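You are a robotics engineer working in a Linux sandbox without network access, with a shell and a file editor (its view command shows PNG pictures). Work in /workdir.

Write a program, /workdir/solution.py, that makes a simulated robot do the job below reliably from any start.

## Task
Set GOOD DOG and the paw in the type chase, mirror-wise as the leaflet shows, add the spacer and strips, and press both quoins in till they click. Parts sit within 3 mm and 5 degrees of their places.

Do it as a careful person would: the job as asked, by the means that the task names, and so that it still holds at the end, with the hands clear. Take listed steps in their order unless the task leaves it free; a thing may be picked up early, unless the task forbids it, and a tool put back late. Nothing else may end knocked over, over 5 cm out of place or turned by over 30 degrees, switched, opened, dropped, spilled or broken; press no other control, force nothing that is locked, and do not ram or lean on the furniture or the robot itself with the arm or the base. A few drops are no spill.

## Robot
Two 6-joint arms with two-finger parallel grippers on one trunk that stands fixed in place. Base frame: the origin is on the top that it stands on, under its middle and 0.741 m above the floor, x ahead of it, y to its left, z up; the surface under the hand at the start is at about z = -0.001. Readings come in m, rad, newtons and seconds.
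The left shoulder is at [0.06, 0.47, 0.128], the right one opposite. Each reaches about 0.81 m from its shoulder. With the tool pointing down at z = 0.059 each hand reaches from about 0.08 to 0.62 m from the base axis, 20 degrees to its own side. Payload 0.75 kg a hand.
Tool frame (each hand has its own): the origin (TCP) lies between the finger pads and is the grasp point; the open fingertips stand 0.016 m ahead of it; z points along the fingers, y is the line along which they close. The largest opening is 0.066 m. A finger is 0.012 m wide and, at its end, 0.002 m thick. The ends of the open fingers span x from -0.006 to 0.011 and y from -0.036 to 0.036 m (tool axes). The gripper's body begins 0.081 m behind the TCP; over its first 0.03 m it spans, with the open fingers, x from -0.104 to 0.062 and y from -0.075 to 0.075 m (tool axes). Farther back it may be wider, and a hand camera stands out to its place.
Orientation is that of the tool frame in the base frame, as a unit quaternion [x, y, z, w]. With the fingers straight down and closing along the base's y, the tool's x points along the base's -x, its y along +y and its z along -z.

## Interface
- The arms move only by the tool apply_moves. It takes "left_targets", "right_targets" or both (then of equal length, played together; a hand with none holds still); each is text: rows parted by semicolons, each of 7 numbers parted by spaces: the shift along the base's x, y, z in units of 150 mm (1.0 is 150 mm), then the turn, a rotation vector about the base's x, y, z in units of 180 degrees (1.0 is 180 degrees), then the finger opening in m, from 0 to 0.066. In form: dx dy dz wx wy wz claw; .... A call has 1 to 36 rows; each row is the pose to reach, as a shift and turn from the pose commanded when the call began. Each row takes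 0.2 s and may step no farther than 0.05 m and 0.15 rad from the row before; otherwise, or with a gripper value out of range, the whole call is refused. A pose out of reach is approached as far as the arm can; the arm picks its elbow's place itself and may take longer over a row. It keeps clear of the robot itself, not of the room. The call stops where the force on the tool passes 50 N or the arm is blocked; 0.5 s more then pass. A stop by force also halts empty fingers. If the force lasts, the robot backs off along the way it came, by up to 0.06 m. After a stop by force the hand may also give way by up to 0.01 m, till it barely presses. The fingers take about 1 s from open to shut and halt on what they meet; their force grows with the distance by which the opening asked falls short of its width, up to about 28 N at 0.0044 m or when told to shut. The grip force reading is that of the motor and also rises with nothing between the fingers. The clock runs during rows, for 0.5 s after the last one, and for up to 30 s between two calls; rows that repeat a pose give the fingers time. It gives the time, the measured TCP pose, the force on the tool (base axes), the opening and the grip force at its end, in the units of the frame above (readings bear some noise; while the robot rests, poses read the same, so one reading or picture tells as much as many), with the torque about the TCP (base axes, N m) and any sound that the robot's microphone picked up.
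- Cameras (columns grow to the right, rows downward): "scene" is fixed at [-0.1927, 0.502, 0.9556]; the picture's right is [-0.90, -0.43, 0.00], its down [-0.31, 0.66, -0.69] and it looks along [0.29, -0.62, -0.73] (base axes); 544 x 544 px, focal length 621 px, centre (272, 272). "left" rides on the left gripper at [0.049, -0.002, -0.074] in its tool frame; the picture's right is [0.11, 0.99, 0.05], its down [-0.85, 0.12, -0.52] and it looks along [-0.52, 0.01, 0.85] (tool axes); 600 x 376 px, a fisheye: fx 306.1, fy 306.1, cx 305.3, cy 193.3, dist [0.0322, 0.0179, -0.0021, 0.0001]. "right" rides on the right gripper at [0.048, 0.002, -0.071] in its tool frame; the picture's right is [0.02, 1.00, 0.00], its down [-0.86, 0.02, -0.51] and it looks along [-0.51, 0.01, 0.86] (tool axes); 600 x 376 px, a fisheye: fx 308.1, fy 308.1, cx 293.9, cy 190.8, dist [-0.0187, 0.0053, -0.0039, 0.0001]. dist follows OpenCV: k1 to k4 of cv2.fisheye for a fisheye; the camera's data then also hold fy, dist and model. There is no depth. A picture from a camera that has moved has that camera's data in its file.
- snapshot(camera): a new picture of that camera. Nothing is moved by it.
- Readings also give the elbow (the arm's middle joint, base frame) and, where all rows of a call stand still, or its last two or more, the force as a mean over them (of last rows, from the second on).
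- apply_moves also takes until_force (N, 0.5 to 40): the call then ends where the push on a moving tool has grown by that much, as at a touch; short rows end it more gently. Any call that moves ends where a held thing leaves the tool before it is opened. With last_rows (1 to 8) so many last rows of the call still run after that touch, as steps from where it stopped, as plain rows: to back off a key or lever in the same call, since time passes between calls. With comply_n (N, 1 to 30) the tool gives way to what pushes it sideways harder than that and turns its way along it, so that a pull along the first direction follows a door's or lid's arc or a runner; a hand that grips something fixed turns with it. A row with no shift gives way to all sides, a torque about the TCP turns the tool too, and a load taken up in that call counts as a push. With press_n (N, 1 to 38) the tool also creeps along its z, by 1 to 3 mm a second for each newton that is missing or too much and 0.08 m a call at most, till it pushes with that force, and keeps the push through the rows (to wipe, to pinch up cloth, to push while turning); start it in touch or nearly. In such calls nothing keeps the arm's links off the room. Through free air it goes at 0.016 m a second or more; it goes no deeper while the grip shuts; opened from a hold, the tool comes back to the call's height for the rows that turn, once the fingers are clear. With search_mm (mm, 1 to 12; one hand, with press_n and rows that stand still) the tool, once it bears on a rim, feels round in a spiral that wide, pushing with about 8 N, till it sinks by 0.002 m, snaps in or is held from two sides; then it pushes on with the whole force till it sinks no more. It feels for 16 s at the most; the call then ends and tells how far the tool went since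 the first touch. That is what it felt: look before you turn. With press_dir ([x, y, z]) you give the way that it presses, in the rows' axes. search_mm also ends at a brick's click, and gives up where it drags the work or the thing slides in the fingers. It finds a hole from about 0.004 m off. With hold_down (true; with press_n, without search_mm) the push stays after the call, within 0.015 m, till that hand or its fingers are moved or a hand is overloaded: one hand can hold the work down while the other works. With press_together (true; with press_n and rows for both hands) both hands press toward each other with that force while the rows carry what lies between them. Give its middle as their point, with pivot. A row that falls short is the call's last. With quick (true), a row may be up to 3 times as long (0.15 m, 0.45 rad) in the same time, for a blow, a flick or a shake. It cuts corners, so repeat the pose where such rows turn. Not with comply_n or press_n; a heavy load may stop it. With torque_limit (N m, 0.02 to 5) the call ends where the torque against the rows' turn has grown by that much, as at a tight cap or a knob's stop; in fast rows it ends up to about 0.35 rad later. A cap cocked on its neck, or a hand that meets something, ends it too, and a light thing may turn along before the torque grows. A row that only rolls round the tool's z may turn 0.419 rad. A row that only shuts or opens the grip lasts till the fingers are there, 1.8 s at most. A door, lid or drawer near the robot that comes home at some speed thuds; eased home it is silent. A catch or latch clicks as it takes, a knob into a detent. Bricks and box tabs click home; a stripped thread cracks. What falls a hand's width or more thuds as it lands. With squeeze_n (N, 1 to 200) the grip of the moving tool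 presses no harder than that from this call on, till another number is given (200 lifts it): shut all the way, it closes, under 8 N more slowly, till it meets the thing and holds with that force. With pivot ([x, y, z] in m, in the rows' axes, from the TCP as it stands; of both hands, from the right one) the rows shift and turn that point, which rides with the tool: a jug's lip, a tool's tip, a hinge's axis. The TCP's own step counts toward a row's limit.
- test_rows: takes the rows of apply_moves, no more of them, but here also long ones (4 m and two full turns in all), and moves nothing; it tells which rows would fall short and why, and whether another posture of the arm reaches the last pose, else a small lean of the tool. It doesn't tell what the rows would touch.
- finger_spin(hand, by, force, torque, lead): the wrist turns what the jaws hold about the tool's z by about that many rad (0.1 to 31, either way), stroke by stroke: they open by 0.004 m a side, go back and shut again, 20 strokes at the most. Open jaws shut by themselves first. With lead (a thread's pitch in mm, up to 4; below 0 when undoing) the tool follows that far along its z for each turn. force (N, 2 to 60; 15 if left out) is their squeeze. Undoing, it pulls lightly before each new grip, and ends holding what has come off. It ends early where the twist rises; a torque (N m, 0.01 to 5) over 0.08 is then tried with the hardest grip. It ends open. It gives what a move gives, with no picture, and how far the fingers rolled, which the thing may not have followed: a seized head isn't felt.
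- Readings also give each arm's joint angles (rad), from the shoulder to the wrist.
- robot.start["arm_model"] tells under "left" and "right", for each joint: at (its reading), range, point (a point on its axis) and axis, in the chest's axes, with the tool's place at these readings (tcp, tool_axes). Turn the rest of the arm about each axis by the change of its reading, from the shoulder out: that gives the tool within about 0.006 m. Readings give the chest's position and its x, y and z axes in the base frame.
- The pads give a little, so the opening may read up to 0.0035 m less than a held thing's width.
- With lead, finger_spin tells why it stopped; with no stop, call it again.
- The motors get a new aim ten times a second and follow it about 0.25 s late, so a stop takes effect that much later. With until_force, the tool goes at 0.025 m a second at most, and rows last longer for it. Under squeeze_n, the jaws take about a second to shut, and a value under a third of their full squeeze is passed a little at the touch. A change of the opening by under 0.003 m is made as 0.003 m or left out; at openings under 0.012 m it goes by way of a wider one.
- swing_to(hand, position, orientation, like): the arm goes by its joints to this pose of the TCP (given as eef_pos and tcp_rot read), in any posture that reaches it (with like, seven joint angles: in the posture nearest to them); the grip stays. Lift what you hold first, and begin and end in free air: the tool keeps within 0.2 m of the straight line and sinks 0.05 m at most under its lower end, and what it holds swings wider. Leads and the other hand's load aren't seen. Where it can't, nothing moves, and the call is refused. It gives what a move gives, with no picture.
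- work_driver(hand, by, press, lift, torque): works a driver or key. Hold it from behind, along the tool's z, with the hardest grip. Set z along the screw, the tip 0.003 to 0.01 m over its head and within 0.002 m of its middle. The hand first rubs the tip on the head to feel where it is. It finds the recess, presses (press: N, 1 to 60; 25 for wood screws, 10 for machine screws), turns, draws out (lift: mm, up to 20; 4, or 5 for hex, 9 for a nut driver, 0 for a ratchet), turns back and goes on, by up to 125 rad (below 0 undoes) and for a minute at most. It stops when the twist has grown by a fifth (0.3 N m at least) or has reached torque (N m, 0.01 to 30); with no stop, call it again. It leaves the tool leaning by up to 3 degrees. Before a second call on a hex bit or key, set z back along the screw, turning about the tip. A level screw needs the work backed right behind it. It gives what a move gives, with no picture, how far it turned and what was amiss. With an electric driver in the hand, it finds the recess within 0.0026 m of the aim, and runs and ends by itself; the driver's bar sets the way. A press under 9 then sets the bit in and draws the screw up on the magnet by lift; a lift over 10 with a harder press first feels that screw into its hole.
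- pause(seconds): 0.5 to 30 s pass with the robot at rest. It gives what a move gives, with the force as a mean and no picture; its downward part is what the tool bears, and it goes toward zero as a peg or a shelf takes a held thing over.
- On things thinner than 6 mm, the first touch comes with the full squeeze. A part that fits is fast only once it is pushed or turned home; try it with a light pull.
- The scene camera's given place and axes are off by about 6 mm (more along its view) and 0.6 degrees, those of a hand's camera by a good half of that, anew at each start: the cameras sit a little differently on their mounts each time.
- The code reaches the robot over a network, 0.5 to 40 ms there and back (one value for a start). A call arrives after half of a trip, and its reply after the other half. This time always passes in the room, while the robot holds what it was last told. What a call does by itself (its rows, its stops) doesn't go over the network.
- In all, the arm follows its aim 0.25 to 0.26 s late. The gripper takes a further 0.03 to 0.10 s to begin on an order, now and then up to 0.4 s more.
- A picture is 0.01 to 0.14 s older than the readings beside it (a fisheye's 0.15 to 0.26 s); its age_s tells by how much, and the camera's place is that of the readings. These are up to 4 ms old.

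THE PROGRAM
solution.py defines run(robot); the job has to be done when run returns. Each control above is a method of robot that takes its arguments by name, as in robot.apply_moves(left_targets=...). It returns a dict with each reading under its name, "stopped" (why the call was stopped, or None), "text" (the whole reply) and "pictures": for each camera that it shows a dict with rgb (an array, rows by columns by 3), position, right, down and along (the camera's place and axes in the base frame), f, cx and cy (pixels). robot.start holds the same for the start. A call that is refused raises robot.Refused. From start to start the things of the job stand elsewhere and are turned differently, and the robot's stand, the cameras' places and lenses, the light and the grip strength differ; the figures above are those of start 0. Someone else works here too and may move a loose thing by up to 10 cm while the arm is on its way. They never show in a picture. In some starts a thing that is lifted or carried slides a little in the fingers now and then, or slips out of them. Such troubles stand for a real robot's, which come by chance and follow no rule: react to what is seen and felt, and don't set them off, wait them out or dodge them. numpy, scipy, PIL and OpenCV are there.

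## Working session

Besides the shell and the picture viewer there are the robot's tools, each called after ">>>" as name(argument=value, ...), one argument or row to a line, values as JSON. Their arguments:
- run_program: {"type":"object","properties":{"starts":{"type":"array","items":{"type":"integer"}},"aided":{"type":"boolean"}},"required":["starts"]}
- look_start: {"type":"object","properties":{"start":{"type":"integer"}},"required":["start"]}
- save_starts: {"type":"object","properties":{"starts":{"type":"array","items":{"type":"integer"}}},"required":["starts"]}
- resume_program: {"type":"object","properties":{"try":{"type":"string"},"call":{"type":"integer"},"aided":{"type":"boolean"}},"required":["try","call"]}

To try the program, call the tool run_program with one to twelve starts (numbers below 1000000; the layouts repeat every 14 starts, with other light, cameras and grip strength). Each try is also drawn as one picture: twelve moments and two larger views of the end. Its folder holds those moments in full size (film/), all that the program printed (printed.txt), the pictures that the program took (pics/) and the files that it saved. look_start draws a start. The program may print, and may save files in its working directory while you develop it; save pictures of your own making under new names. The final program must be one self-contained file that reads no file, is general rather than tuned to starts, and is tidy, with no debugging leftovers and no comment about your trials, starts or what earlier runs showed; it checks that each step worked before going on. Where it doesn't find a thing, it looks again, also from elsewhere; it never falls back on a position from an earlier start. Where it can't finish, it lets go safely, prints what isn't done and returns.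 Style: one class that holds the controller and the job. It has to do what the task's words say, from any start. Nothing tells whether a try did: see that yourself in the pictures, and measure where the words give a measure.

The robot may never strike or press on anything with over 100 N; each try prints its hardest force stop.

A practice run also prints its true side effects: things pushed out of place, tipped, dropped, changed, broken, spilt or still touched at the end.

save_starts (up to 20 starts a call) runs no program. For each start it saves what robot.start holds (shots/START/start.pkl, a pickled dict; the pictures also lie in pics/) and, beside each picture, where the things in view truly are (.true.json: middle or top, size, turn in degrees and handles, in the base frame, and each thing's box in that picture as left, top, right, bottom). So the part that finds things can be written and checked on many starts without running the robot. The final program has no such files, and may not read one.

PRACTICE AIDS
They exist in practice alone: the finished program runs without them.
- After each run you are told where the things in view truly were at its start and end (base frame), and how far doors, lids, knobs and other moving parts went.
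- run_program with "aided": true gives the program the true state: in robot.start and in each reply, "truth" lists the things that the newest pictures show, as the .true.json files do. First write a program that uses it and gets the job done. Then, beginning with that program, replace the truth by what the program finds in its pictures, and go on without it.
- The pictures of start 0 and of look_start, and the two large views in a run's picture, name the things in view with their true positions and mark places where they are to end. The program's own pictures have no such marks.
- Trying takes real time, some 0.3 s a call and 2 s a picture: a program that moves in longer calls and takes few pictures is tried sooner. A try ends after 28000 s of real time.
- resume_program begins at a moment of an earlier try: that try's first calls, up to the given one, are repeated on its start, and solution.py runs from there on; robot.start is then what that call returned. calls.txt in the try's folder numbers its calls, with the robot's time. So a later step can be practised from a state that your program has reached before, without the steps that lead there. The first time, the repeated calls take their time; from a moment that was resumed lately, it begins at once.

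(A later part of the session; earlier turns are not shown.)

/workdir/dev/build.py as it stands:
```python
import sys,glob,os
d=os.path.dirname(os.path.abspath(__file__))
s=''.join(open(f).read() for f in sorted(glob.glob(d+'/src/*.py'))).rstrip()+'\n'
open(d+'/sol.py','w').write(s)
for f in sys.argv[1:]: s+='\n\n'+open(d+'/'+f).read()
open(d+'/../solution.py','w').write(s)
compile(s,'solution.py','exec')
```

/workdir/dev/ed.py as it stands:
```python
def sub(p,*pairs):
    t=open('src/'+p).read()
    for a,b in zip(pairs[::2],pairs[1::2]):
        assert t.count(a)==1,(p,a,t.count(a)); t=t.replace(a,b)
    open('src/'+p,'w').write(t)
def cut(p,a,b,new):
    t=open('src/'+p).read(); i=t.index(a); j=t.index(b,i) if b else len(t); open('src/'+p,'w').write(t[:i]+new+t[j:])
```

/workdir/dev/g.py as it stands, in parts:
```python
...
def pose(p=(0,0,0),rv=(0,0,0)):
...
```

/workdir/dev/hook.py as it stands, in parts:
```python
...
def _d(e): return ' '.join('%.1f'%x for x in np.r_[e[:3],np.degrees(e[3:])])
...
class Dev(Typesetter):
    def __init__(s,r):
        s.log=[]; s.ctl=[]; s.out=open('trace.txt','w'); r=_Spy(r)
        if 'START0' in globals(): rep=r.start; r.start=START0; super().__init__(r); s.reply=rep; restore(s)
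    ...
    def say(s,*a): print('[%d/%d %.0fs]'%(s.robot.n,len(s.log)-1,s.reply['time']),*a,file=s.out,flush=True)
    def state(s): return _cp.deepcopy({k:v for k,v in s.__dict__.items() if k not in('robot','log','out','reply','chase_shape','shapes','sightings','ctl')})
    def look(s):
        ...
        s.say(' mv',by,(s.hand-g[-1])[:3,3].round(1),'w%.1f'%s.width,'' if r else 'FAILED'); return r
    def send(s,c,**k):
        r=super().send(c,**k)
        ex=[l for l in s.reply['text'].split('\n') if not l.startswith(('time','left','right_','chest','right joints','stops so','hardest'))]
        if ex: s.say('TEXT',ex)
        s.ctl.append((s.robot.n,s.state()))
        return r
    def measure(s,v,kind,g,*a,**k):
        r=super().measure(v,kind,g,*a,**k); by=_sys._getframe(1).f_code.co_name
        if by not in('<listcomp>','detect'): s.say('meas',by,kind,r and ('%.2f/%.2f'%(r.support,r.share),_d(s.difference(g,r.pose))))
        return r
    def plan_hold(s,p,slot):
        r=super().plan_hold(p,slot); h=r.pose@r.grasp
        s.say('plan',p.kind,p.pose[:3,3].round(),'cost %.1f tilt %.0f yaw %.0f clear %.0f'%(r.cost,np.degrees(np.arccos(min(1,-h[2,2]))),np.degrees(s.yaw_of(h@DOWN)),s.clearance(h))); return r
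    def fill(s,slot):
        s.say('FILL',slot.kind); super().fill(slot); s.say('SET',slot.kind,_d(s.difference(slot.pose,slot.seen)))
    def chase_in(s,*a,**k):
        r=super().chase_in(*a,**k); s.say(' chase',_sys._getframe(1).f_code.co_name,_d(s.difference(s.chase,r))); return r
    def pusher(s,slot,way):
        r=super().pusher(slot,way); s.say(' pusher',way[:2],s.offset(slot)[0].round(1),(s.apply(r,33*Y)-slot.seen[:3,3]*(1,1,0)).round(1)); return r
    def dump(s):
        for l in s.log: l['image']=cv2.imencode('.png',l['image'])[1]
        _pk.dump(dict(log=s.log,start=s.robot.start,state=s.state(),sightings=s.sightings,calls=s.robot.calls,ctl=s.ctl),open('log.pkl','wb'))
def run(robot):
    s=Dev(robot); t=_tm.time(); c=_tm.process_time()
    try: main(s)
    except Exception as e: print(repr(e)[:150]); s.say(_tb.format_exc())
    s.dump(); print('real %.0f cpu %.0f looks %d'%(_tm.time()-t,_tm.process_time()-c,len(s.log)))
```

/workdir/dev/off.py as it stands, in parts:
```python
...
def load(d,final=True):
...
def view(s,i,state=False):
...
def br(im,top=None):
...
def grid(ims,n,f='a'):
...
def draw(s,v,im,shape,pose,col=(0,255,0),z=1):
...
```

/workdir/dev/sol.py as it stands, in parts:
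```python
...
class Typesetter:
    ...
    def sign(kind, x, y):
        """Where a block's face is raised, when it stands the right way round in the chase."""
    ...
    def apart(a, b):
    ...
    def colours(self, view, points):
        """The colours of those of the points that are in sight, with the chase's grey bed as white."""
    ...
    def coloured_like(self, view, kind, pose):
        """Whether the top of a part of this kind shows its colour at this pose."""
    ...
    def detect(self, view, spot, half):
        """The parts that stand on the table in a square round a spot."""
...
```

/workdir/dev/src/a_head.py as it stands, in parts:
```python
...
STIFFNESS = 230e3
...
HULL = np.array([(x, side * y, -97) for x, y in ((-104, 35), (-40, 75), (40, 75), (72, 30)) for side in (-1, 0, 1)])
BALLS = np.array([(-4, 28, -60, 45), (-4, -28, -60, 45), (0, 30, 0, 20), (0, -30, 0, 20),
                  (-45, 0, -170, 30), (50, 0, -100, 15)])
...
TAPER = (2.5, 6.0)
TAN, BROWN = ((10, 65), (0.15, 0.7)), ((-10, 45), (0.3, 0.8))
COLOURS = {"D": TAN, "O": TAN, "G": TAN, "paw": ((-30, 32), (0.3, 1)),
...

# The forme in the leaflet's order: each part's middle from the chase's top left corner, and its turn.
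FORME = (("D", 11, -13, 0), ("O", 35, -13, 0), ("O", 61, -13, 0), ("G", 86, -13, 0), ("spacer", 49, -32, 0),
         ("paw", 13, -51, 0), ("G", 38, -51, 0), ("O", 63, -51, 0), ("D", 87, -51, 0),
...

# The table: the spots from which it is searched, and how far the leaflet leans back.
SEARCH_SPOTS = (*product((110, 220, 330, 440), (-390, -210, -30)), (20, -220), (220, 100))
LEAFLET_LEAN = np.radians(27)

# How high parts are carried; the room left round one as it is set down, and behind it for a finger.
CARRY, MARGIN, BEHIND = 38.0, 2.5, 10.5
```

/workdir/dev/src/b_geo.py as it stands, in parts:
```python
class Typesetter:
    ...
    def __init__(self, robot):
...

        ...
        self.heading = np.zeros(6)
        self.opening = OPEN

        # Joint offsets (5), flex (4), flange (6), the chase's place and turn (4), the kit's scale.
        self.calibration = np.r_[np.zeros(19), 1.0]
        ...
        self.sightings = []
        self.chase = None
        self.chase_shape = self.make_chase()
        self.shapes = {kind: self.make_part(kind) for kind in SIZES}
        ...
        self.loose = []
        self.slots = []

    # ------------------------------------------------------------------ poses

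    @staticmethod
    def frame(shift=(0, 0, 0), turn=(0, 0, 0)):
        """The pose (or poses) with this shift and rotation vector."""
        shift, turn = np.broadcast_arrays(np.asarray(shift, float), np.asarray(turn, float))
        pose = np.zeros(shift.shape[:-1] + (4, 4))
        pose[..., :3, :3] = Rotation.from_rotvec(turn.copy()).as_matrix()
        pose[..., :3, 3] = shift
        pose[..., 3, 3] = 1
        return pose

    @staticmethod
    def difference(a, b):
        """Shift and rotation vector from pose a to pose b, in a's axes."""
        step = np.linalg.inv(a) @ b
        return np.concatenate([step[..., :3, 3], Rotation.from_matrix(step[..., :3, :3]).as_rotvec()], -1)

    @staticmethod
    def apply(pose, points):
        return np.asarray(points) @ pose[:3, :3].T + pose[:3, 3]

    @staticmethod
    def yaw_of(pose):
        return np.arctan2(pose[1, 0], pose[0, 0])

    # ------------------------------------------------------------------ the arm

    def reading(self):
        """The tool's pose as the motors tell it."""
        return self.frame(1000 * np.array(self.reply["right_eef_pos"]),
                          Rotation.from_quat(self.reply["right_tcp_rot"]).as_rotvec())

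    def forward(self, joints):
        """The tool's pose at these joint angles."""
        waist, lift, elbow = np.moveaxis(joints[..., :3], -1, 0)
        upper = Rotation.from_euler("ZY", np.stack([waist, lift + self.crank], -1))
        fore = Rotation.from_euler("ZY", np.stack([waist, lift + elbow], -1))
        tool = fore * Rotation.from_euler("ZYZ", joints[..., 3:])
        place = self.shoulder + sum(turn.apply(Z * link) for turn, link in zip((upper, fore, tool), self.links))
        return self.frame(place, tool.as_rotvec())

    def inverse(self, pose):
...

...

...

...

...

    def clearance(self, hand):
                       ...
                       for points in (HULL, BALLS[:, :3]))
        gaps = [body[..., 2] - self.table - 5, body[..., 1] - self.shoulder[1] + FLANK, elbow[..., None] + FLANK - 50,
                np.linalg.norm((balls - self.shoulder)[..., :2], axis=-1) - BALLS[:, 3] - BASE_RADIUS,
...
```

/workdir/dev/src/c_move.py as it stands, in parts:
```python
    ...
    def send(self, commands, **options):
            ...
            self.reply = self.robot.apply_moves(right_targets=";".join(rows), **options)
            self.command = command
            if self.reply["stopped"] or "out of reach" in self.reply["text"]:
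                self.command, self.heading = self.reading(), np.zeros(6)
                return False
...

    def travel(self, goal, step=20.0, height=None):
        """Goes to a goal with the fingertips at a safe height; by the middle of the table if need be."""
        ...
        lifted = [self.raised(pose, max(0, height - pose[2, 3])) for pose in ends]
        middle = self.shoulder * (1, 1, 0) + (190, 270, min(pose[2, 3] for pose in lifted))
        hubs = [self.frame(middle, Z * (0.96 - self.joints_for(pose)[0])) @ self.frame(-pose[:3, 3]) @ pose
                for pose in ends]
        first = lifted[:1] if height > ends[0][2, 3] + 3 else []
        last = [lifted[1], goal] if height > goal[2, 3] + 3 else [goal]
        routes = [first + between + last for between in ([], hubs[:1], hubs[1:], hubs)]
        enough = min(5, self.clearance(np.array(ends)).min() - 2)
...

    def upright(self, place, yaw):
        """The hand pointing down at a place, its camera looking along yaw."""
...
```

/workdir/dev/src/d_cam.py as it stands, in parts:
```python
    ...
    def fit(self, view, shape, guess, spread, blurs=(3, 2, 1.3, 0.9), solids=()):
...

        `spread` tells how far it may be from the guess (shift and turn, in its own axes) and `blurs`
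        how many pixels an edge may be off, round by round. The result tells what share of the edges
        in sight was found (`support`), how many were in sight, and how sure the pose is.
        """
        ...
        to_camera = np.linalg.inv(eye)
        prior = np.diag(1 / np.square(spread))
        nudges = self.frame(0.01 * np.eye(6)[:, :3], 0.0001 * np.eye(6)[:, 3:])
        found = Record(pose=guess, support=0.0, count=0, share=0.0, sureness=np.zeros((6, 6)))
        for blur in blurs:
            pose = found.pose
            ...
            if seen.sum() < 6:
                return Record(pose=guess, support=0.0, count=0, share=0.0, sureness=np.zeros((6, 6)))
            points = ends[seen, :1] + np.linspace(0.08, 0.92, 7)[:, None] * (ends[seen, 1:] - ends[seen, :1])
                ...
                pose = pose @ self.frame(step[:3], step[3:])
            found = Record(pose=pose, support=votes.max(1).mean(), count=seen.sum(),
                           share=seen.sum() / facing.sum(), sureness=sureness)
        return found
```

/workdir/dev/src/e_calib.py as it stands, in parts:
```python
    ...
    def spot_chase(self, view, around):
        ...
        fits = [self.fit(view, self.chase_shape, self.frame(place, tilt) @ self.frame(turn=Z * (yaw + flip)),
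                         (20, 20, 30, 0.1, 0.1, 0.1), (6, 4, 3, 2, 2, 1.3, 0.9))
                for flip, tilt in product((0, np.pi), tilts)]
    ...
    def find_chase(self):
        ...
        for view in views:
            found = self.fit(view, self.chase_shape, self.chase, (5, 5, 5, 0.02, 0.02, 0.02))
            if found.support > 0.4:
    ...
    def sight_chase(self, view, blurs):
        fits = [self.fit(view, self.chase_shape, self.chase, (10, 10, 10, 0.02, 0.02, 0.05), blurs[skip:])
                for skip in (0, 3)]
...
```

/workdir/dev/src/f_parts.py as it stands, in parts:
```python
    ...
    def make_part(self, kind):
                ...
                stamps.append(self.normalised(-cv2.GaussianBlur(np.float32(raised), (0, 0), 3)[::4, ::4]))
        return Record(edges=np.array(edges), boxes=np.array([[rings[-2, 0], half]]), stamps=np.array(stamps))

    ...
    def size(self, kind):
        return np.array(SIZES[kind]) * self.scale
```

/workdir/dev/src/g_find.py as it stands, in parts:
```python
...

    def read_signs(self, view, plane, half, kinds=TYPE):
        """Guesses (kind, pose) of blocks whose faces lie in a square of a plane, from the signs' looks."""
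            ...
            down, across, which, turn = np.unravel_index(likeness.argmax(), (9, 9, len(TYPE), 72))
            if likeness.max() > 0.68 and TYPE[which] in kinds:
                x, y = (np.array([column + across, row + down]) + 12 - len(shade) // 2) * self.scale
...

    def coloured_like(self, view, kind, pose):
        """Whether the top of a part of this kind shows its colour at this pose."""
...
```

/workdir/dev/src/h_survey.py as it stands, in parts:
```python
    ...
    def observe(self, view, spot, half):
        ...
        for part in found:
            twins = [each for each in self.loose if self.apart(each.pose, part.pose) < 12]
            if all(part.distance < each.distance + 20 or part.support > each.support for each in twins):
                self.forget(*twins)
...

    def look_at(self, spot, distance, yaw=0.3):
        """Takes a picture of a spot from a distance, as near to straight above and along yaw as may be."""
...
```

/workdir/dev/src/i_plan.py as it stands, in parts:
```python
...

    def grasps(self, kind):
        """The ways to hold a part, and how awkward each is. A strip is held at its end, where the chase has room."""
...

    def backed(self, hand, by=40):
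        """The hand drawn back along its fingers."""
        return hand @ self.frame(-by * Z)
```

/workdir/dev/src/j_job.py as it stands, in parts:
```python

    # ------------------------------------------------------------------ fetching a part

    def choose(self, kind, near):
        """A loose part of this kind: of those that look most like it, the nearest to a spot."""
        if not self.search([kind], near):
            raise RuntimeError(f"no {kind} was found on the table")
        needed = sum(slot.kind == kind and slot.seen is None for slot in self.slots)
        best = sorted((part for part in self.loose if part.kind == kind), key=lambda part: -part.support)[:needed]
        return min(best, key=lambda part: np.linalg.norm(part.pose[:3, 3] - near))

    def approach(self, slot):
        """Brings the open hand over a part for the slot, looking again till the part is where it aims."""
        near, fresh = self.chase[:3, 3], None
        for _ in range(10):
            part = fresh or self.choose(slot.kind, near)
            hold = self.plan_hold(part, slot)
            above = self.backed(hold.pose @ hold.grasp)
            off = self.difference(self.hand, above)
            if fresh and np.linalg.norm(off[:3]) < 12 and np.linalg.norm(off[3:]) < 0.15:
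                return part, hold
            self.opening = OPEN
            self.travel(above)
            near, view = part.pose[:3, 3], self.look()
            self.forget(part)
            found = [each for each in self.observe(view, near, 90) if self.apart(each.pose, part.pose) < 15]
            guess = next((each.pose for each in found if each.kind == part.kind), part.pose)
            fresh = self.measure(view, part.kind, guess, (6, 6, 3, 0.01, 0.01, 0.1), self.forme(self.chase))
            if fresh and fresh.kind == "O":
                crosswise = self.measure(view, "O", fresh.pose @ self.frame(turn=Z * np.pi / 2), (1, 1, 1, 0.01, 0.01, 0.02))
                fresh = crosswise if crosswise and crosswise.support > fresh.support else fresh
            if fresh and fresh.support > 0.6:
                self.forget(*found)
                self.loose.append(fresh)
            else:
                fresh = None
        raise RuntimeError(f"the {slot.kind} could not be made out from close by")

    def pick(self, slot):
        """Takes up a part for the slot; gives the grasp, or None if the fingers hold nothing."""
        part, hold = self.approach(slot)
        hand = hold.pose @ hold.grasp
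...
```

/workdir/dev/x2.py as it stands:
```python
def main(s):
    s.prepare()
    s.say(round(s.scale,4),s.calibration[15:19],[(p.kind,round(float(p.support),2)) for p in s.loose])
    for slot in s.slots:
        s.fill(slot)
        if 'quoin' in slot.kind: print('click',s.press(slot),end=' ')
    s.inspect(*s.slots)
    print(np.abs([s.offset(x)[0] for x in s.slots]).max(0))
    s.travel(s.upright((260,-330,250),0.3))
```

```bash
cd /workdir/dev; sed -n '/FILL short quoin/,$p' ../runs/022_start152/trace.txt | head -18 | cut -c1-130; grep -B4 -A8 "227/52 414s. TEXT" ../runs/022_start152/trace.txt | grep plan; cat > t.py <<'E'
from off import *
ims=[]
for nm,i,k in (('022_start147',-1,10),('022_start149',-1,4)):
    s=load(nm); v=view(s,i,True); im=br(v.image)
    ch=s.chase_in(v); x=s.slots[k]
    for bl in ((4,3,2,1.3,.9),(1.3,.9)):
        f=s.fit(v,s.shapes[x.kind],ch@x.seen,(3,3,1,.01,.01,.05),bl,s.forme(ch,x))
        print(x.kind,'%.2f %.2f'%(f.support,f.share),s.coloured_like(v,x.kind,f.pose),s.difference(ch@x.pose,f.pose)[[0,1,2,5]])
    draw(s,v,im,s.shapes[x.kind],f.pose); ims.append(im)
s=load('022_start152')
for i in (79,82):
    v=view(s,i,True); im=br(v.image); ims.append(im)
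    print([t['centre'] for t in v.truth if 'short quoin' in t['name']])
    for p in s.loose:
        if p.kind=='short quoin':
            f=s.fit(v,s.shapes[p.kind],p.pose,(6,6,3,.01,.01,.1),(4,3,2,1.3,.9)); draw(s,v,im,s.shapes[p.kind],f.pose); print(p.pose[:3,3],f.support,s.coloured_like(v,p.kind,f.pose),cv2.cvtColor(s.colours(v,s.apply(f.pose,[(0,0,11),(8,0,11)]))[None],cv2.COLOR_RGB2HSV))
grid(ims,2)
E
python3 t.py
```

```text
[395/78 715s] FILL short quoin
[395/78 715s] plan short quoin [ 391. -343.   11.] cost 0.9 tilt 0 yaw 110 clear 35
[396/78 718s]  mv approach.travel [-1.   0.  -0.1] w66.0 
[397/79 718s] meas approach short quoin None
[398/79 723s]  mv look_at.travel [ 0.5 -0.5  2. ] w66.0 
[400/80 725s]  mv look_at.travel [-0.6 -0.3 -0.3] w66.0 
[401/81 725s] plan short quoin [ 391. -343.   10.] cost 1.1 tilt 0 yaw 110 clear 35
[402/81 729s]  mv approach.travel [-0.3 -1.1 -0. ] w66.0 
[403/82 729s] meas approach short quoin None
[404/82 733s]  mv look_at.travel [0.6 0.2 1.2] w66.0 
[406/83 735s]  mv look_at.travel [-0.4 -1.9 -1.3] w66.0 
[407/84 735s] plan short quoin [ 391. -343.   11.] cost 1.1 tilt 0 yaw 110 clear 35
[408/84 740s]  mv approach.travel [ 0.4  0.9 -0.1] w66.0 
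[409/85 740s] meas approach short quoin None
[410/85 744s]  mv look_at.travel [ 0.3 -0.4  1.1] w66.0 
[411/86 744s] plan short quoin [ 391. -344.   11.] cost 1.1 tilt 0 yaw -70 clear 36
[412/86 748s]  mv approach.travel [ 0.2 -0.2 -1.2] w66.0 
[413/87 748s] meas approach short quoin ('0.84/1.00', '0.0 -0.0 0.0 -0.3 -0.1 0.0')
[225/52 410s] plan G [ 82. -66.   9.] cost 1.0 tilt 7 yaw 154 clear 16
[230/52 419s] plan G [ 82. -66.   9.] cost 1.9 tilt 19 yaw 154 clear 15
[232/53 420s] plan G [ 83. -66.   9.] cost 1.8 tilt 19 yaw 154 clear 16
long strip 0.88 0.45 False [ 0.35  0.12 -0.23  0.  ]
long strip 0.87 0.45 False [ 0.33  0.1  -0.27  0.  ]
spacer 0.97 0.33 True [ 0.47  0.47 -0.15 -0.  ]
spacer 0.98 0.10 True [ 0.45  0.37 -0.06  0.  ]
[[0.388, -0.345, 0.01]]
[ 390.89 -342.89   10.75] 0.9034358515586998 False [[[16.37  0.55  1.1 ]
  [16.53  0.56  1.11]]]
[[0.388, -0.345, 0.01]]
[ 391.03 -342.73   10.38] 0.8942494316778151 False [[[16.81  0.55  1.12]
  [15.73  0.56  1.13]]]
```

View /workdir/v/a.png

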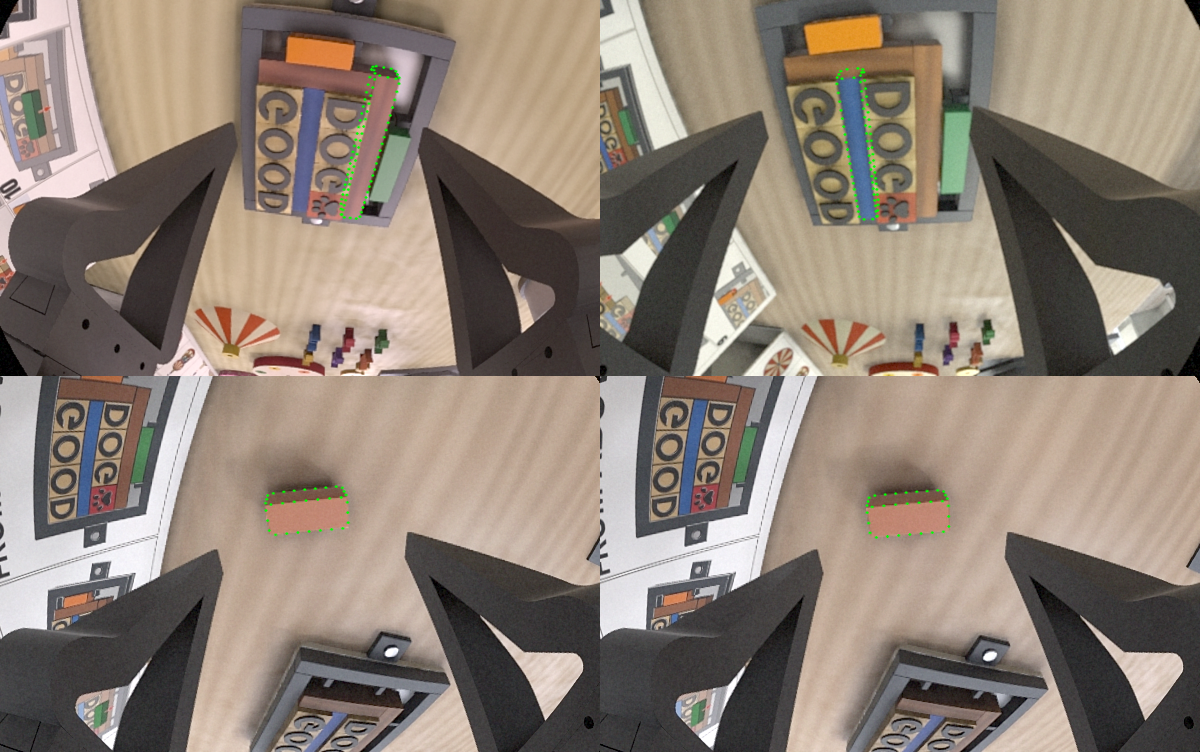

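```bash
cd /workdir/dev; cat > t.py <<'E'
from off import *
import collections
C=collections.defaultdict(list)
for d in sorted(glob.glob('../runs/02[02]*')+glob.glob('../runs/010*')):
    s=load(d[8:]); L=s.D['log']; W=s.white
    for i,l in enumerate(L[:-1]):
        if l['by'] not in('approach','look_at'): continue
        v=view(s,i); s.__dict__.update(L[i+1]['state']); 
        P=[(p.kind,p.pose) for p in L[i]['state']['loose']] if l['by']=='approach' else [(x.kind,s.chase@x.seen) for x in s.slots if x.seen is not None]
        for kind,pose in P:
            px=s.project(s.apply(np.linalg.inv(s.eye(v)),pose[:3,3]))
            if abs(px[0]-300)>60 or not 40<px[1]<220 or np.linalg.norm((pose-s.eye(v))[:3,3])>220: continue
            if not any(np.linalg.norm(np.array(t['centre'])*1000-pose[:3,3])<7 for t in v.truth): continue
            x, y = np.mgrid[-0.42:0.43:0.07, -0.3:0.31:0.15].reshape(2, -1)
            points = np.stack([x, y * (1.45 if kind in TYPE else 1), 0 * x + 0.5], -1) * SIZES[kind]
            if kind in TYPE: points = points[~np.any([s.sign(kind, *(points + 1.5 * way).T[:2]) for way in (X, Y, -X, -Y)], axis=0)]
            c=s.colours(v,s.apply(pose,points*s.scale))
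            if len(c): C[kind].append(cv2.cvtColor(np.median(c,0)[None,None],cv2.COLOR_RGB2HSV)[0,0])
for k,v in C.items():
    v=np.array(v); v[:,0]=(v[:,0]+60)%360-60; print(k,len(v),*[np.percentile(v[:,j],[0,3,50,97,100]) for j in range(3)])
E
python3 t.py
```

```text
D 152 [27.21 28.68 37.56 44.23 48.69] [0.25 0.27 0.4  0.49 0.53] [0.7  0.76 0.97 1.21 1.32]
G 116 [26.48 29.16 37.63 43.   43.61] [0.31 0.33 0.43 0.51 0.56] [0.85 0.88 1.04 1.27 1.48]
O 197 [23.92 28.53 36.93 43.15 43.7 ] [0.34 0.36 0.44 0.53 0.55] [0.79 0.84 0.97 1.14 1.31]
spacer 81 [214.05 214.91 219.34 224.87 225.12] [0.52 0.55 0.6  0.66 0.67] [0.64 0.68 0.8  1.08 1.16]
paw 69 [-11.1  -10.53   7.91  13.23  13.95] [0.48 0.5  0.64 0.73 0.8 ] [0.71 0.82 0.94 1.16 1.19]
short quoin 12 [16.09 16.1  21.59 30.33 30.79] [0.55 0.55 0.75 0.92 0.92] [1.04 1.06 1.16 1.34 1.35]
long strip 16 [ 9.49  9.73 20.18 28.82 29.05] [0.35 0.36 0.46 0.52 0.52] [0.69 0.69 0.8  1.03 1.1 ]
short strip 30 [10.32 10.64 21.82 29.44 29.92] [0.42 0.43 0.51 0.6  0.6 ] [0.56 0.56 0.64 0.77 0.78]
long quoin 9 [122.43 122.67 132.43 138.41 138.74] [0.41 0.43 0.53 0.58 0.59] [0.5  0.53 0.67 0.8  0.84]
```

```bash
cd /workdir/dev; python3 - <<'E'
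from ed import *
cut('a_head.py',"TAN, BROWN","\n# The forme",'''TAN, BROWN = ((5, 70), (0.12, 0.75)), ((-15, 50), (0.2, 0.8))
COLOURS = {"D": TAN, "O": TAN, "G": TAN, "paw": ((-35, 30), (0.3, 1)),
           "spacer": ((190, 255), (0.3, 1)), "short strip": BROWN, "long strip": BROWN,
           "short quoin": ((-5, 50), (0.4, 1)), "long quoin": ((90, 170), (0.2, 1))}
''')
E
python3 build.py hook.py x2.py; cat > t.py <<'E'
from off import *
for d in sorted(glob.glob('../runs/02[02]*')+glob.glob('../runs/010*')):
    s=load(d[8:]); L=s.D['log']; P=[]; n0=[i for i,l in enumerate(L) if l['by']=='approach'][0]
    for i,l in enumerate(L):
        for t in l['truth']:
            if not any(k in t['name'] for k in K): continue
            c=np.array(t['centre'])*1000
            if c[2]-s.table>16 or not s.on_table(c): continue
            if not any(n==t['name'] and np.linalg.norm(c-p)<4 for n,p in P):
                P.append((t['name'],c))
                if i>=n0 or len(P)>13: print(d[8:],i,l['by'],t['name'],c)
    print(d[8:],len(P),n0,end='; ')
E
python3 t.py; grep -B3 -A3 "approach D None" ../runs/020_start2/trace.txt | cut -c1-420; cat t2.py
```

```text
010_start0 13 23; 010_start3 5 22; 020_start1 13 23; 020_start11 13 23; 020_start2 23 approach letter d block [ 435. -471.    6.]
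020_start2 14 23; 020_start4 13 14; 020_start5 13 23; 020_start8 19 approach letter d block [ 195. -272.    3.]
020_start8 14 19; 022_start146 13 22; 022_start147 13 24; 022_start149 13 23; 022_start150 13 14; 022_start152 13 22; 022_start153 13 23; 022_start4 13 14; 022_start8 13 19; [46/22 68s] FILL D
[46/22 68s] plan D [ 342. -434.    4.] cost 1.0 tilt 0 yaw -26 clear 32
[47/22 72s]  mv approach.travel [ 0.4  0.1 -0.3] w66.0 
[48/23 72s] meas approach D None
[48/23 72s] plan D [ 429. -465.    6.] cost 1.6 tilt 6 yaw 67 clear 16
[49/23 77s]  mv approach.travel [ 0.6 -0.5  0. ] w66.0 
[50/24 77s] meas approach D ('0.85/1.00', '0.0 -0.0 0.1 0.1 -0.1 0.0')
from off import *
from multiprocessing import Pool
TT=pickle.load(open('truth.pkl','rb'))
def one(d):
    cv2.setNumThreads(1)
    s=load(d); s.loose=[]; V=[view(s,i) for i in range(len(s.D['log']))]; g,T=TT[d]
    t0=time.time(); s.survey(V[:11]); n=len(s.loose)
    for v in V[11:]: s.observe(v,s.eye(v)[:3,3],200)
    L=[t for v in V for t in v.truth if t['name']=='leaflet'][0]
    G=s.frame(s.shoulder,Z*g)@s.frame(-s.shoulder); P=G@s.frame(np.array(L['centre'])*1000,Z*np.radians(L['yaw']+90))
    lf=s.frame(s.leaflet[:3,3],Z*s.yaw_of(s.leaflet)); e=s.difference(lf,P)
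    near=max(s.apply(np.linalg.inv(lf)@p,np.array(list(product((-.5,.5),repeat=3)))*s.size(k))[:,0].max() for k,p in T)
    return '%s %.0fs n=%d leaf %.0f/%.0f h%.0f yaw %.1f near %.0f'%(d[9:],time.time()-t0,n,e[0],L['size'][1]*500,L['size'][2]*1000,np.degrees(e[5]),near),'missing',[k for k,p in T if not any(q.kind==k and s.apart(p,q.pose)<9 for q in s.loose)],'false',[(q.kind,'%.2f'%q.support,int(q.pose[0,3]),int(q.pose[1,3])) for q in s.loose if not any(q.kind==k and s.apart(p,q.pose)<9 for k,p in T)],'quoin',['%.2f'%q.support for q in s.loose if 'quoin' in q.kind and any(q.kind==k and s.apart(p,q.pose)<9 for k,p in T)]
if __name__=='__main__':
    for r in Pool(2).map(one,names): print(*r)
```

```bash
cd /workdir/dev; cat >> stats.py <<'E'
S=collections.defaultdict(list)
for f in glob.glob('/workdir/runs/%s*/trace.txt'%sys.argv[1]):
    for m in re.finditer(r"meas (\S+) (.*?) \('(.*?)/",open(f).read()): S[m[1],m[2]].append(float(m[3]))
for by in sorted({k[0] for k in S}): print(by,'; '.join('%s %.2f %.2f'%(k[1],min(v),np.median(v)) for k,v in sorted(S.items()) if k[0]==by))
E
python3 stats.py 022 | tail -3; for f in ../runs/022*/trace.txt; do echo -n "$(grep -c pusher $f) "; done; python3 t2.py | cut -c1-230
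```

```text
approach D 0.73 0.84; G 0.76 0.83; O 0.67 0.78; long quoin 0.77 0.82; long strip 0.75 0.83; paw 0.75 0.80; short quoin 0.84 0.90; short strip 0.76 0.86; spacer 0.90 0.94
check D 0.69 0.83; G 0.78 0.86; O 0.75 0.87; long quoin 0.59 0.92; long strip 0.82 0.90; paw 0.66 0.76; short quoin 0.89 0.95; short strip 0.67 0.82; spacer 0.76 0.94
lay D 0.65 0.78; G 0.69 0.79; O 0.72 0.80; long quoin 0.65 0.83; long strip 0.69 0.89; paw 0.60 0.69; short quoin 0.81 0.92; short strip 0.64 0.89; spacer 0.87 0.94
22 22 22 22 22 23 22 22 0 15s n=8 leaf 93/96 h265 yaw 0.0 near -58 missing ['long quoin'] false [] quoin ['0.83']
4 14s n=10 leaf 91/92 h254 yaw -0.5 near -28 missing ['D'] false [('short quoin', '0.67', 243, 163), ('long strip', '0.72', 310, -240)] quoin ['0.73', '0.96']
2 15s n=9 leaf 91/94 h258 yaw 0.1 near -23 missing [] false [] quoin ['0.77', '0.89']
3 13s n=8 leaf 86/90 h248 yaw 0.1 near -52 missing [] false [] quoin ['0.81', '0.83']
7 22s n=9 leaf 93/95 h261 yaw -0.3 near -55 missing ['D', 'long quoin'] false [] quoin ['0.72']
9 19s n=10 leaf 128/96 h263 yaw -0.6 near -46 missing [] false [] quoin ['0.75', '0.79']
101 21s n=7 leaf 87/90 h248 yaw 0.2 near -51 missing [] false [] quoin ['0.85', '0.88']
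109 23s n=7 leaf 91/92 h254 yaw 0.7 near -26 missing ['D', 'spacer', 'long quoin'] false [('O', '0.90', 128, -117), ('short strip', '0.67', 386, -120)] quoin ['0.91']
111 18s n=11 leaf 88/90 h249 yaw -0.5 near -36 missing [] false [('short quoin', '0.74', 406, -119)] quoin ['0.71', '0.91']
114 14s n=9 leaf 94/94 h258 yaw 0.2 near -21 missing [] false [] quoin ['0.88', '0.77']
116 14s n=10 leaf 92/92 h254 yaw -0.5 near -28 missing ['D'] false [] quoin ['0.74', '0.96']
123 12s n=7 leaf 91/92 h254 yaw 0.7 near -25 missing ['spacer'] false [] quoin ['0.73', '0.82']
131 4s n=8 leaf 94/92 h253 yaw 0.3 near -16 missing ['D', 'long quoin'] false [('short quoin', '0.67', 253, 168)] quoin ['0.84']
136 3s n=10 leaf 105/96 h263 yaw 0.1 near -34 missing ['long quoin'] false [] quoin ['0.79']
```

```bash
cd /workdir/dev; cat > t.py <<'E'
from off import *
ims=[]
for d,kind,p in (('008_start4','long strip',(310,-240)),('009_start109','short strip',(386,-120)),('009_start111','short quoin',(406,-119)),('008_start4','short quoin',(243,163))):
    s=load(d); s.loose=[]; V=[view(s,i) for i in range(len(s.D['log']))]; s.survey(V[:11]); n=0
    for v in V:
        for f in s.detect(v,s.eye(v)[:3,3],200):
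            if f.kind==kind and np.linalg.norm(f.pose[:2,3]-p)<8 and n<1:
                n+=1; im=cv2.resize(br(v.image),None,fx=3,fy=3,interpolation=cv2.INTER_CUBIC); draw(s,v,im,s.shapes[kind],f.pose,z=3)
                c=s.project(s.apply(np.linalg.inv(s.eye(v)),f.pose[:3,3]))*3; ims.append(cv2.getRectSubPix(im,(380,380),tuple(c))); print(f.support,f.share,f.distance,f.pose[2,3]-s.table)
grid(ims,4)
E
python3 t.py
```

```text
0.7168200969106818 1.0 275.8452691197295 11.438319330796567
0.6696315356668014 1.0 234.6288469509932 7.418209557370587
0.7430276543849025 1.0 287.87800729147216 9.098946441978475
0.668964412748203 1.0 290.0901127155355 7.732123119296332
```

View /workdir/v/a.png

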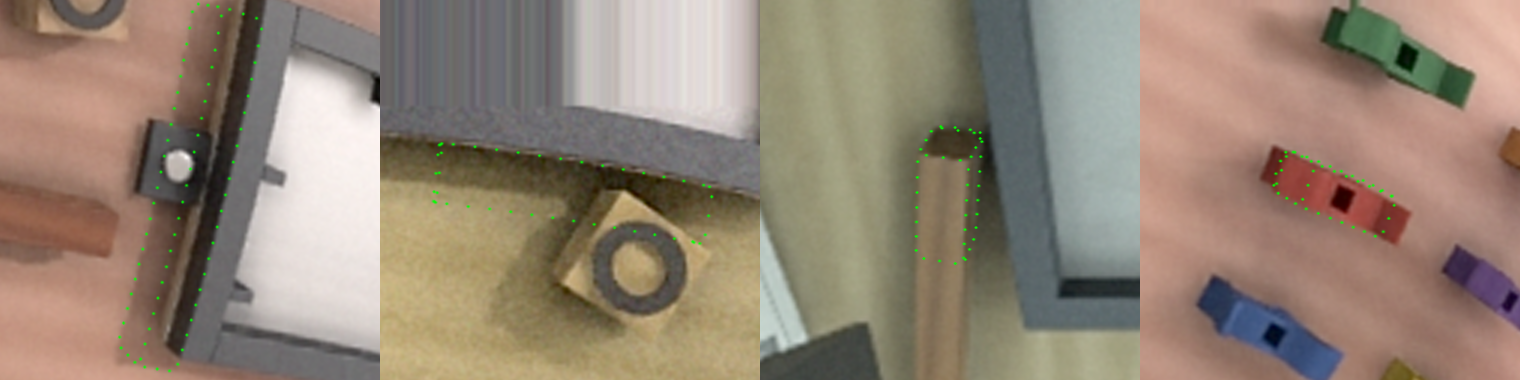

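```bash
cd /workdir/dev; python3 - <<'E'
from ed import *
sub('d_cam.py',"""        found = Record(pose=guess, support=0.0, count=0, share=0.0, sureness=np.zeros((6, 6)))
        for blur""","""        middles = shape.edges[:, :2, :2].mean(1) / shape.boxes.max((0, 1))[:2]
        sides = np.hstack([middles, -middles]).argmax(1)
        found = nothing = Record(pose=guess, support=0.0, weakest=0.0, count=0, share=0.0)
        for blur""","return Record(pose=guess, support=0.0, count=0, share=0.0, sureness=np.zeros((6, 6)))","return nothing",
"""            found = Record(pose=pose, support=votes.max(1).mean(), count=seen.sum(),""",
"""            weakest = min(votes[sides[seen] == side].max(1).mean() for side in set(sides[seen]))
            found = Record(pose=pose, support=votes.max(1).mean(), weakest=weakest, count=seen.sum(),""",
"""was found (`support`), how many were in sight, and how sure the pose is.""","""was found (`support`; `weakest` on its worst side), how many were in sight (`count`,
        `share`), and how sure the pose is.""")
E
python3 build.py hook.py x2.py; cat > t.py <<'E'
from off import *
from multiprocessing import Pool
TT=pickle.load(open('truth.pkl','rb'))
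def one(d):
    cv2.setNumThreads(1); s=load(d); o=[]
    if d in TT:
        s.loose=[]; V=[view(s,i) for i in range(len(s.D['log']))]; s.survey(V[:11]); g,T=TT[d]
        for v in V:
            for q in s.detect(v,s.eye(v)[:3,3],200): o.append((q.kind,'far' if any(q.kind==k and s.apart(p,q.pose)<9 for k,p in T) else 'false',q.support,q.weakest))
    else:
        L=s.D['log']
        for i,l in enumerate(L):
            if l['by']!='approach': continue
            v=view(s,i,True); tip=s.frame(s.apply(s.hand_at(v.joints),40*Z)); p=min(s.loose,key=lambda p:s.apart(p.pose,tip))
            q=s.measure(v,p.kind,p.pose,(6,6,3,.01,.01,.1),s.forme(s.chase),9)
            if q: o.append((q.kind,'near',q.support,q.weakest))
    return o
R=sum(Pool(2).map(one,names+[d[8:] for d in glob.glob('../runs/02[02]*')]),[])
for k in SIZES:
    for c in ('near','far','false'):
        v=np.array([r[2:] for r in R if r[:2]==(k,c)])
        if len(v): print(k,c,len(v),*( [np.percentile(v[:,j],[0,5,50]) for j in (0,1)] if c!='false' else v))
E
OMP_NUM_THREADS=1 python3 t.py
```

```text
D near 46 [0.73 0.76 0.86] [0.41 0.68 0.77]
D far 73 [0.66 0.72 0.81] [0.57 0.6  0.72]
D false 1 [0.86 0.79]
O near 39 [0.67 0.76 0.82] [0.54 0.58 0.74]
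O far 282 [0.7  0.75 0.83] [0.57 0.67 0.77]
O false 5 [0.84 0.77] [0.8  0.72] [0.79 0.73] [0.83 0.78] [0.9  0.83]
G near 27 [0.76 0.78 0.82] [0.54 0.57 0.76]
G far 100 [0.68 0.75 0.83] [0.54 0.64 0.76]
paw near 13 [0.74 0.75 0.79] [0.63 0.63 0.7 ]
paw far 67 [0.65 0.76 0.86] [0.63 0.68 0.81]
paw false 2 [0.85 0.83] [0.89 0.85]
spacer near 13 [0.9  0.91 0.94] [0.71 0.75 0.92]
spacer far 28 [0.82 0.88 0.93] [0.71 0.75 0.88]
short strip near 12 [0.76 0.78 0.87] [0.36 0.51 0.77]
short strip far 52 [0.66 0.75 0.85] [0.46 0.52 0.72]
short strip false 2 [0.92 0.83] [0.67 0.35]
long strip near 11 [0.75 0.76 0.85] [0.55 0.56 0.73]
long strip far 29 [0.76 0.79 0.87] [0.54 0.6  0.73]
long strip false 1 [0.72 0.35]
short quoin near 15 [0.83 0.85 0.9 ] [0.74 0.74 0.82]
short quoin far 86 [0.67 0.72 0.81] [0.48 0.58 0.73]
short quoin false 3 [0.67 0.34] [0.74 0.13] [0.67 0.63]
long quoin near 11 [0.76 0.78 0.83] [0.69 0.7  0.77]
long quoin far 22 [0.66 0.71 0.83] [0.47 0.55 0.76]
```

```bash
cd /workdir/dev; cp -r src src_022; python3 - <<'E'
from ed import *
cut('a_head.py',"HULL = ","BALLS =",'''HULL = np.array([(x, side * np.interp(x, (-104, -40, 40, 72), (35, 75, 75, 30)), -97)
                 for x, side in product(np.linspace(-104, 72, 9), np.linspace(-1, 1, 7))])
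''')
sub('a_head.py',"# The table: the spots from which it is searched, and how far the leaflet leans back.",
"# The table: the spots from which it is searched, its left end for this job, and how far the leaflet leans back.",
"LEAFLET_LEAN =","LEFT_END = 110.0\nLEAFLET_LEAN =",
"# How high parts are carried; the room left round one as it is set down, and behind it for a finger.\nCARRY, MARGIN, BEHIND = 38.0, 2.5, 10.5",
"# The room left under what is carried, round a part as it is set down, and behind it for a finger.\nHEADROOM, MARGIN, BEHIND = 12.0, 2.5, 10.5")
sub('b_geo.py',"        self.opening = OPEN\n","        self.opening = OPEN\n        self.home = self.command @ self.frame(TIP)\n",
"        self.chase = None\n","        self.chase = np.eye(4)\n",
"        self.slots = []\n","        self.slots = []\n        self.doubts = []\n        self.held = None\n        self.clicked = False\n",
"""        gaps = [body[..., 2] - self.table - 5, body""","""        height = body[..., 2] - self.table - 5
        low = body[height < 45] - 45 * Z
        beside = np.minimum(self.room(low[:, None], self.things()), LEFT_END - low[:, 1]) - 15
        height[height < 45] = np.clip(beside, height[height < 45] - 26, height[height < 45])
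        gaps = [height, body""")
cut('c_move.py',"    def travel","        middle = ",'''    def lowest(self, hand):
        """The height of the lowest point of the hand, with open fingers, and of what it holds."""
        points = [HULL, self.finger_points(OPEN)]
        if self.held:
            points.append(self.corners(self.held.kind, np.linalg.inv(self.held.grasp)))
        return self.apply(hand, np.vstack(points))[:, 2].min()

    def travel(self, goal, step=20.0):
        """Goes to a goal over all that lies on the table; by the middle of the table if need be."""
        tops = [self.corners(part.kind, part.pose)[:, 2].max() for part in self.loose]
        height = max([self.table + 30, *tops]) + HEADROOM
        ends = [self.hand, goal]
        lifts = [max(0, height - self.lowest(pose)) for pose in ends]
        lifted = list(map(self.raised, ends, lifts))
''')
cut('c_move.py',"        first = lifted","        routes =",'''        first = lifted[:1] if lifts[0] > 3 else []
        last = [lifted[1], goal] if lifts[1] > 3 else [goal]
''')
sub('c_move.py',"            self.command = command\n","""            self.command = command
            self.clicked |= any(sound in str(self.reply.get("heard")) for sound in ("snap", "click"))
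""")
sub('d_cam.py',"(shift and turn, in its own axes)","(sideways, up, in tilt, in turn)",
"        prior = np.diag(1 / np.square(spread))\n","""        tether = np.kron(np.eye(2), guess[:3, :3]) / np.repeat(spread, (2, 1, 2, 1))[:, None]
        prior = tether.T @ tether
""","support=0.0, weakest=0.0,","support=0.0, merit=0.0,",
"(`support`; `weakest` on its worst side)","(`support`; `merit` stresses its worst side)")
cut('d_cam.py',"            weakest = min(","        return found",'''            support = votes.max(1).mean()
            weakest = min(votes[sides[seen] == side].max(1).mean() for side in set(sides[seen]))
            found = Record(pose=pose, support=support, merit=0.75 * support + 0.25 * weakest,
                           count=seen.sum(), share=seen.sum() / facing.sum(), sureness=sureness)
''')
sub('e_calib.py',"(20, 20, 30, 0.1, 0.1, 0.1)","(20, 30, 0.1, 0.1)","(5, 5, 5, 0.02, 0.02, 0.02)","(5, 5, 0.02, 0.02)","(10, 10, 10, 0.02, 0.02, 0.05)","(10, 10, 0.02, 0.05)")
sub('f_parts.py',"        if kind in TYPE:\n            raised =","""        body = Record(edges=np.array(edges), boxes=np.array([[rings[-2, 0], half]]))
        if kind in TYPE:
            raised =""","boxes=np.array([[rings[-2, 0], half]]), stamps=np.array(stamps))","boxes=body.boxes, body=body, stamps=np.array(stamps))",
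"        return np.array(SIZES[kind]) * self.scale\n",'''        return np.array(SIZES[kind]) * self.scale

    def corners(self, kind, pose):
        return self.apply(pose, self.size(kind) * list(product((-0.5, 0.5), repeat=3)))

    def likenesses(self, kind):
        """The turns that leave a part's look as it is."""
        count = 1 if kind in ("D", "G", "paw") else 2
        return self.frame(turn=np.outer(np.arange(count) * np.pi, Z))
''')
cut('g_find.py',"    def coloured_like",None,'''    @staticmethod
    def tinted(kind, colours):
        """Which pixels of a picture have the colour of this kind of part."""
        hue, saturation, _ = cv2.split(cv2.cvtColor(np.float32(colours), cv2.COLOR_RGB2HSV))
        (first, last), (least, most) = COLOURS[kind]
        return ((hue - first) % 360 < last - first) & (saturation > least) & (saturation <= most)

    def coloured_like(self, view, kind, pose):
        """Whether the picture shows the colour of this kind of part at this pose."""
        x, y = np.mgrid[-0.42:0.43:0.07, -0.3:0.31:0.15].reshape(2, -1)
        points = np.stack([x, y * (1.45 if kind in TYPE else 1), 0 * x + 0.5 * (pose[2, 2] > 0.7)], -1) * SIZES[kind]
        if kind in TYPE:
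            near = [self.sign(kind, *(points + 1.5 * way).T[:2]) for way in (X, Y, -X, -Y)]
            points = points[~np.any(near, axis=0)]
        colours = self.colours(view, self.apply(pose, points * self.scale))
        return len(colours) > 0 and self.tinted(kind, colours[None]).mean() > 0.6

    def measure(self, view, kind, guesses, spread, solids=(), reach=4):
        """Fits a part to the picture within some pixels of one of the guesses; gives None if it isn't there."""
        blurs = [blur for blur in (9, 6, 4, 3, 2, 1.3, 0.9) if blur <= reach]
        fits = [self.fit(view, self.shapes[kind], guess, spread, blurs[skip:], solids)
                for guess, skip in product(guesses.reshape(-1, 4, 4), range(0, len(blurs) - 1, 3))]
        found = max(fits, key=lambda each: each.support)
        if found.support < 0.5 or not self.coloured_like(view, kind, found.pose):
            return None
        found.kind = kind
        found.distance = np.linalg.norm((found.pose - self.eye(view))[:3, 3])
        return found

    def detect(self, view, spot, half):
        """The parts that stand on the table in a square round a spot."""
        guesses = self.read_signs(view, self.frame((*spot[:2], self.table + self.size("O")[2] + RELIEF / 2)), half)
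        guesses += self.spot_bars(view, self.frame((*spot[:2], self.table + 10)), half + 30)
        found = []
        for kind, guess in guesses:
            if self.on_table(kind, guess, 12):
                turns = self.frame(turn=np.outer(np.radians(np.arange(-30, 46, 15) if kind == "O" else 0), Z))
                found.append(self.measure(view, kind, guess @ turns, (6, 3, 0.01, 0.2),
                                          [(self.chase_shape, self.chase)], 2 if kind in TYPE else 4))
        found = [each for each in found
                 if each and each.merit > 0.62 and each.share > 0.6 and self.on_table(each.kind, each.pose, 5)]
        return [each for each in found if not any(
            other.merit * other.count > each.merit * each.count and self.overlap(each, other) for other in found)]

    def overlap(self, part, other):
        """Whether the middle of one of two parts lies on the other."""
        return any(self.room(a.pose[None, :3, 3], [(self.shapes[b.kind], b.pose)]) < 4
                   for a, b in ((part, other), (other, part)))

    def on_table(self, kind, pose, slack):
        """Whether a part lies within reach, outside the chase and before the leaflet."""
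        place = pose[:3, 3]
        outside = abs(self.apply(np.linalg.inv(self.chase), place)[:2]) / self.scale - (HALF_X + WALL, HALF_Y + WALL)
        before = (self.leaflet[:3, 3] - place) @ self.leaflet[:3, 0] > 5
        return before and outside.max() > SIZES[kind][1] / 2 - slack and np.linalg.norm(place - self.shoulder) < 800

    def room(self, points, solids):
        """How far sideways the nearest of the points (last axis but one) is from solids that reach up to it."""
        least = np.full(points.shape[:-1], 99.0)
        for shape, pose in solids:
            for box in shape.boxes * self.scale:
                corners = self.apply(pose, list(product(*box.T)))
                middle, sides, angle = cv2.minAreaRect(np.float32(corners[:, :2]))
                axes = self.frame(turn=Z * np.radians(angle))[:2, :2]
                beyond = abs((points[..., :2] - middle) @ axes) - np.divide(sides, 2)
                low = points[..., 2] < corners[:, 2].max() + 1
                least = np.where(low, np.minimum(least, np.maximum(beyond[..., 0], beyond[..., 1])), least)
        return least.min(-1)

    def forme(self, chase=np.eye(4), but=None):
        """The chase and what is set in it, as solids."""
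        parts = [(self.shapes[slot.kind], chase @ slot.seen) for slot in self.slots
                 if slot.seen is not None and slot is not but]
        return [(self.chase_shape, chase), *parts]

    def things(self, but=None):
        """All that is known to be on the table, as solids."""
        return self.forme(self.chase) + [(self.shapes[part.kind], part.pose) for part in self.loose if part is not but]
''')
sub('g_find.py',"def read_signs(self, view, plane, half, kinds=TYPE):","def read_signs(self, view, plane, half):"," and TYPE[which] in kinds:",":")
sub('h_survey.py',"if self.apart(each.pose, part.pose) < 12]","if self.overlap(each, part)]",
"if all(part.distance < each.distance + 20 or part.support > each.support for each in twins):",
"""if all(each.pose[2, 2] > 0.99 and part.merit > each.merit + (part.distance - each.distance - 40) / 1000
                   for each in twins):""")
cut('h_survey.py',"    def look_at",None,'''    def look_at(self, spot, distance, yaw=0.3, lean=0.0):
        """Takes a picture of a spot, as near as may be along yaw and leaning so far from straight above."""
        outward = (spot - self.shoulder) * (1, 1, 0) / np.linalg.norm((spot - self.shoulder)[:2])
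        ways = list(product(np.radians(np.arange(-180, 180, 20)), np.arange(-6, 7) / 10))
        poses = np.array([self.viewpoint(spot, distance, yaw + turn, lean + more * np.cross(Z, outward), 80)
                          for turn, more in ways])
        costs = np.abs(ways) @ (1, 5) + np.maximum(0, 10 - self.clearance(poses))
        self.opening = OPEN
        if costs.min() < 25:
            self.travel(poses[costs.argmin()])
        return self.look()

    def doubt(self, part):
        """How often a part like this was looked for here from close by, in vain."""
        return sum(each.kind == part.kind and self.apart(each.pose, part.pose) < 12 for each in self.doubts)

    def search(self, wanted, near):
        """Looks over the table, from a spot outward and then once more from other sides, for kinds of parts."""
        stations = [(np.array((*near[:2], self.table)), 290, 0.3)]
        for distance, yaw, shift in ((290, 0.3, 0), (220, 1.6, 50)):
            spots = [np.array((x, y + shift, self.table)) for x, y in SEARCH_SPOTS]
            while spots:
                spots.sort(key=lambda spot: np.linalg.norm(spot - stations[-1][0]) + np.linalg.norm(spot - near))
                stations.append((spots.pop(0), distance, yaw))
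        for spot, distance, yaw in stations:
            kinds = [part.kind for part in self.loose if not self.doubt(part)]
            if all(kinds.count(kind) >= wanted.count(kind) for kind in wanted):
                break
            self.observe(self.look_at(spot, distance, yaw), spot, 200)

    # ------------------------------------------------------------------ finding a part that has fallen

    def spot_outlines(self, view, kind, spot):
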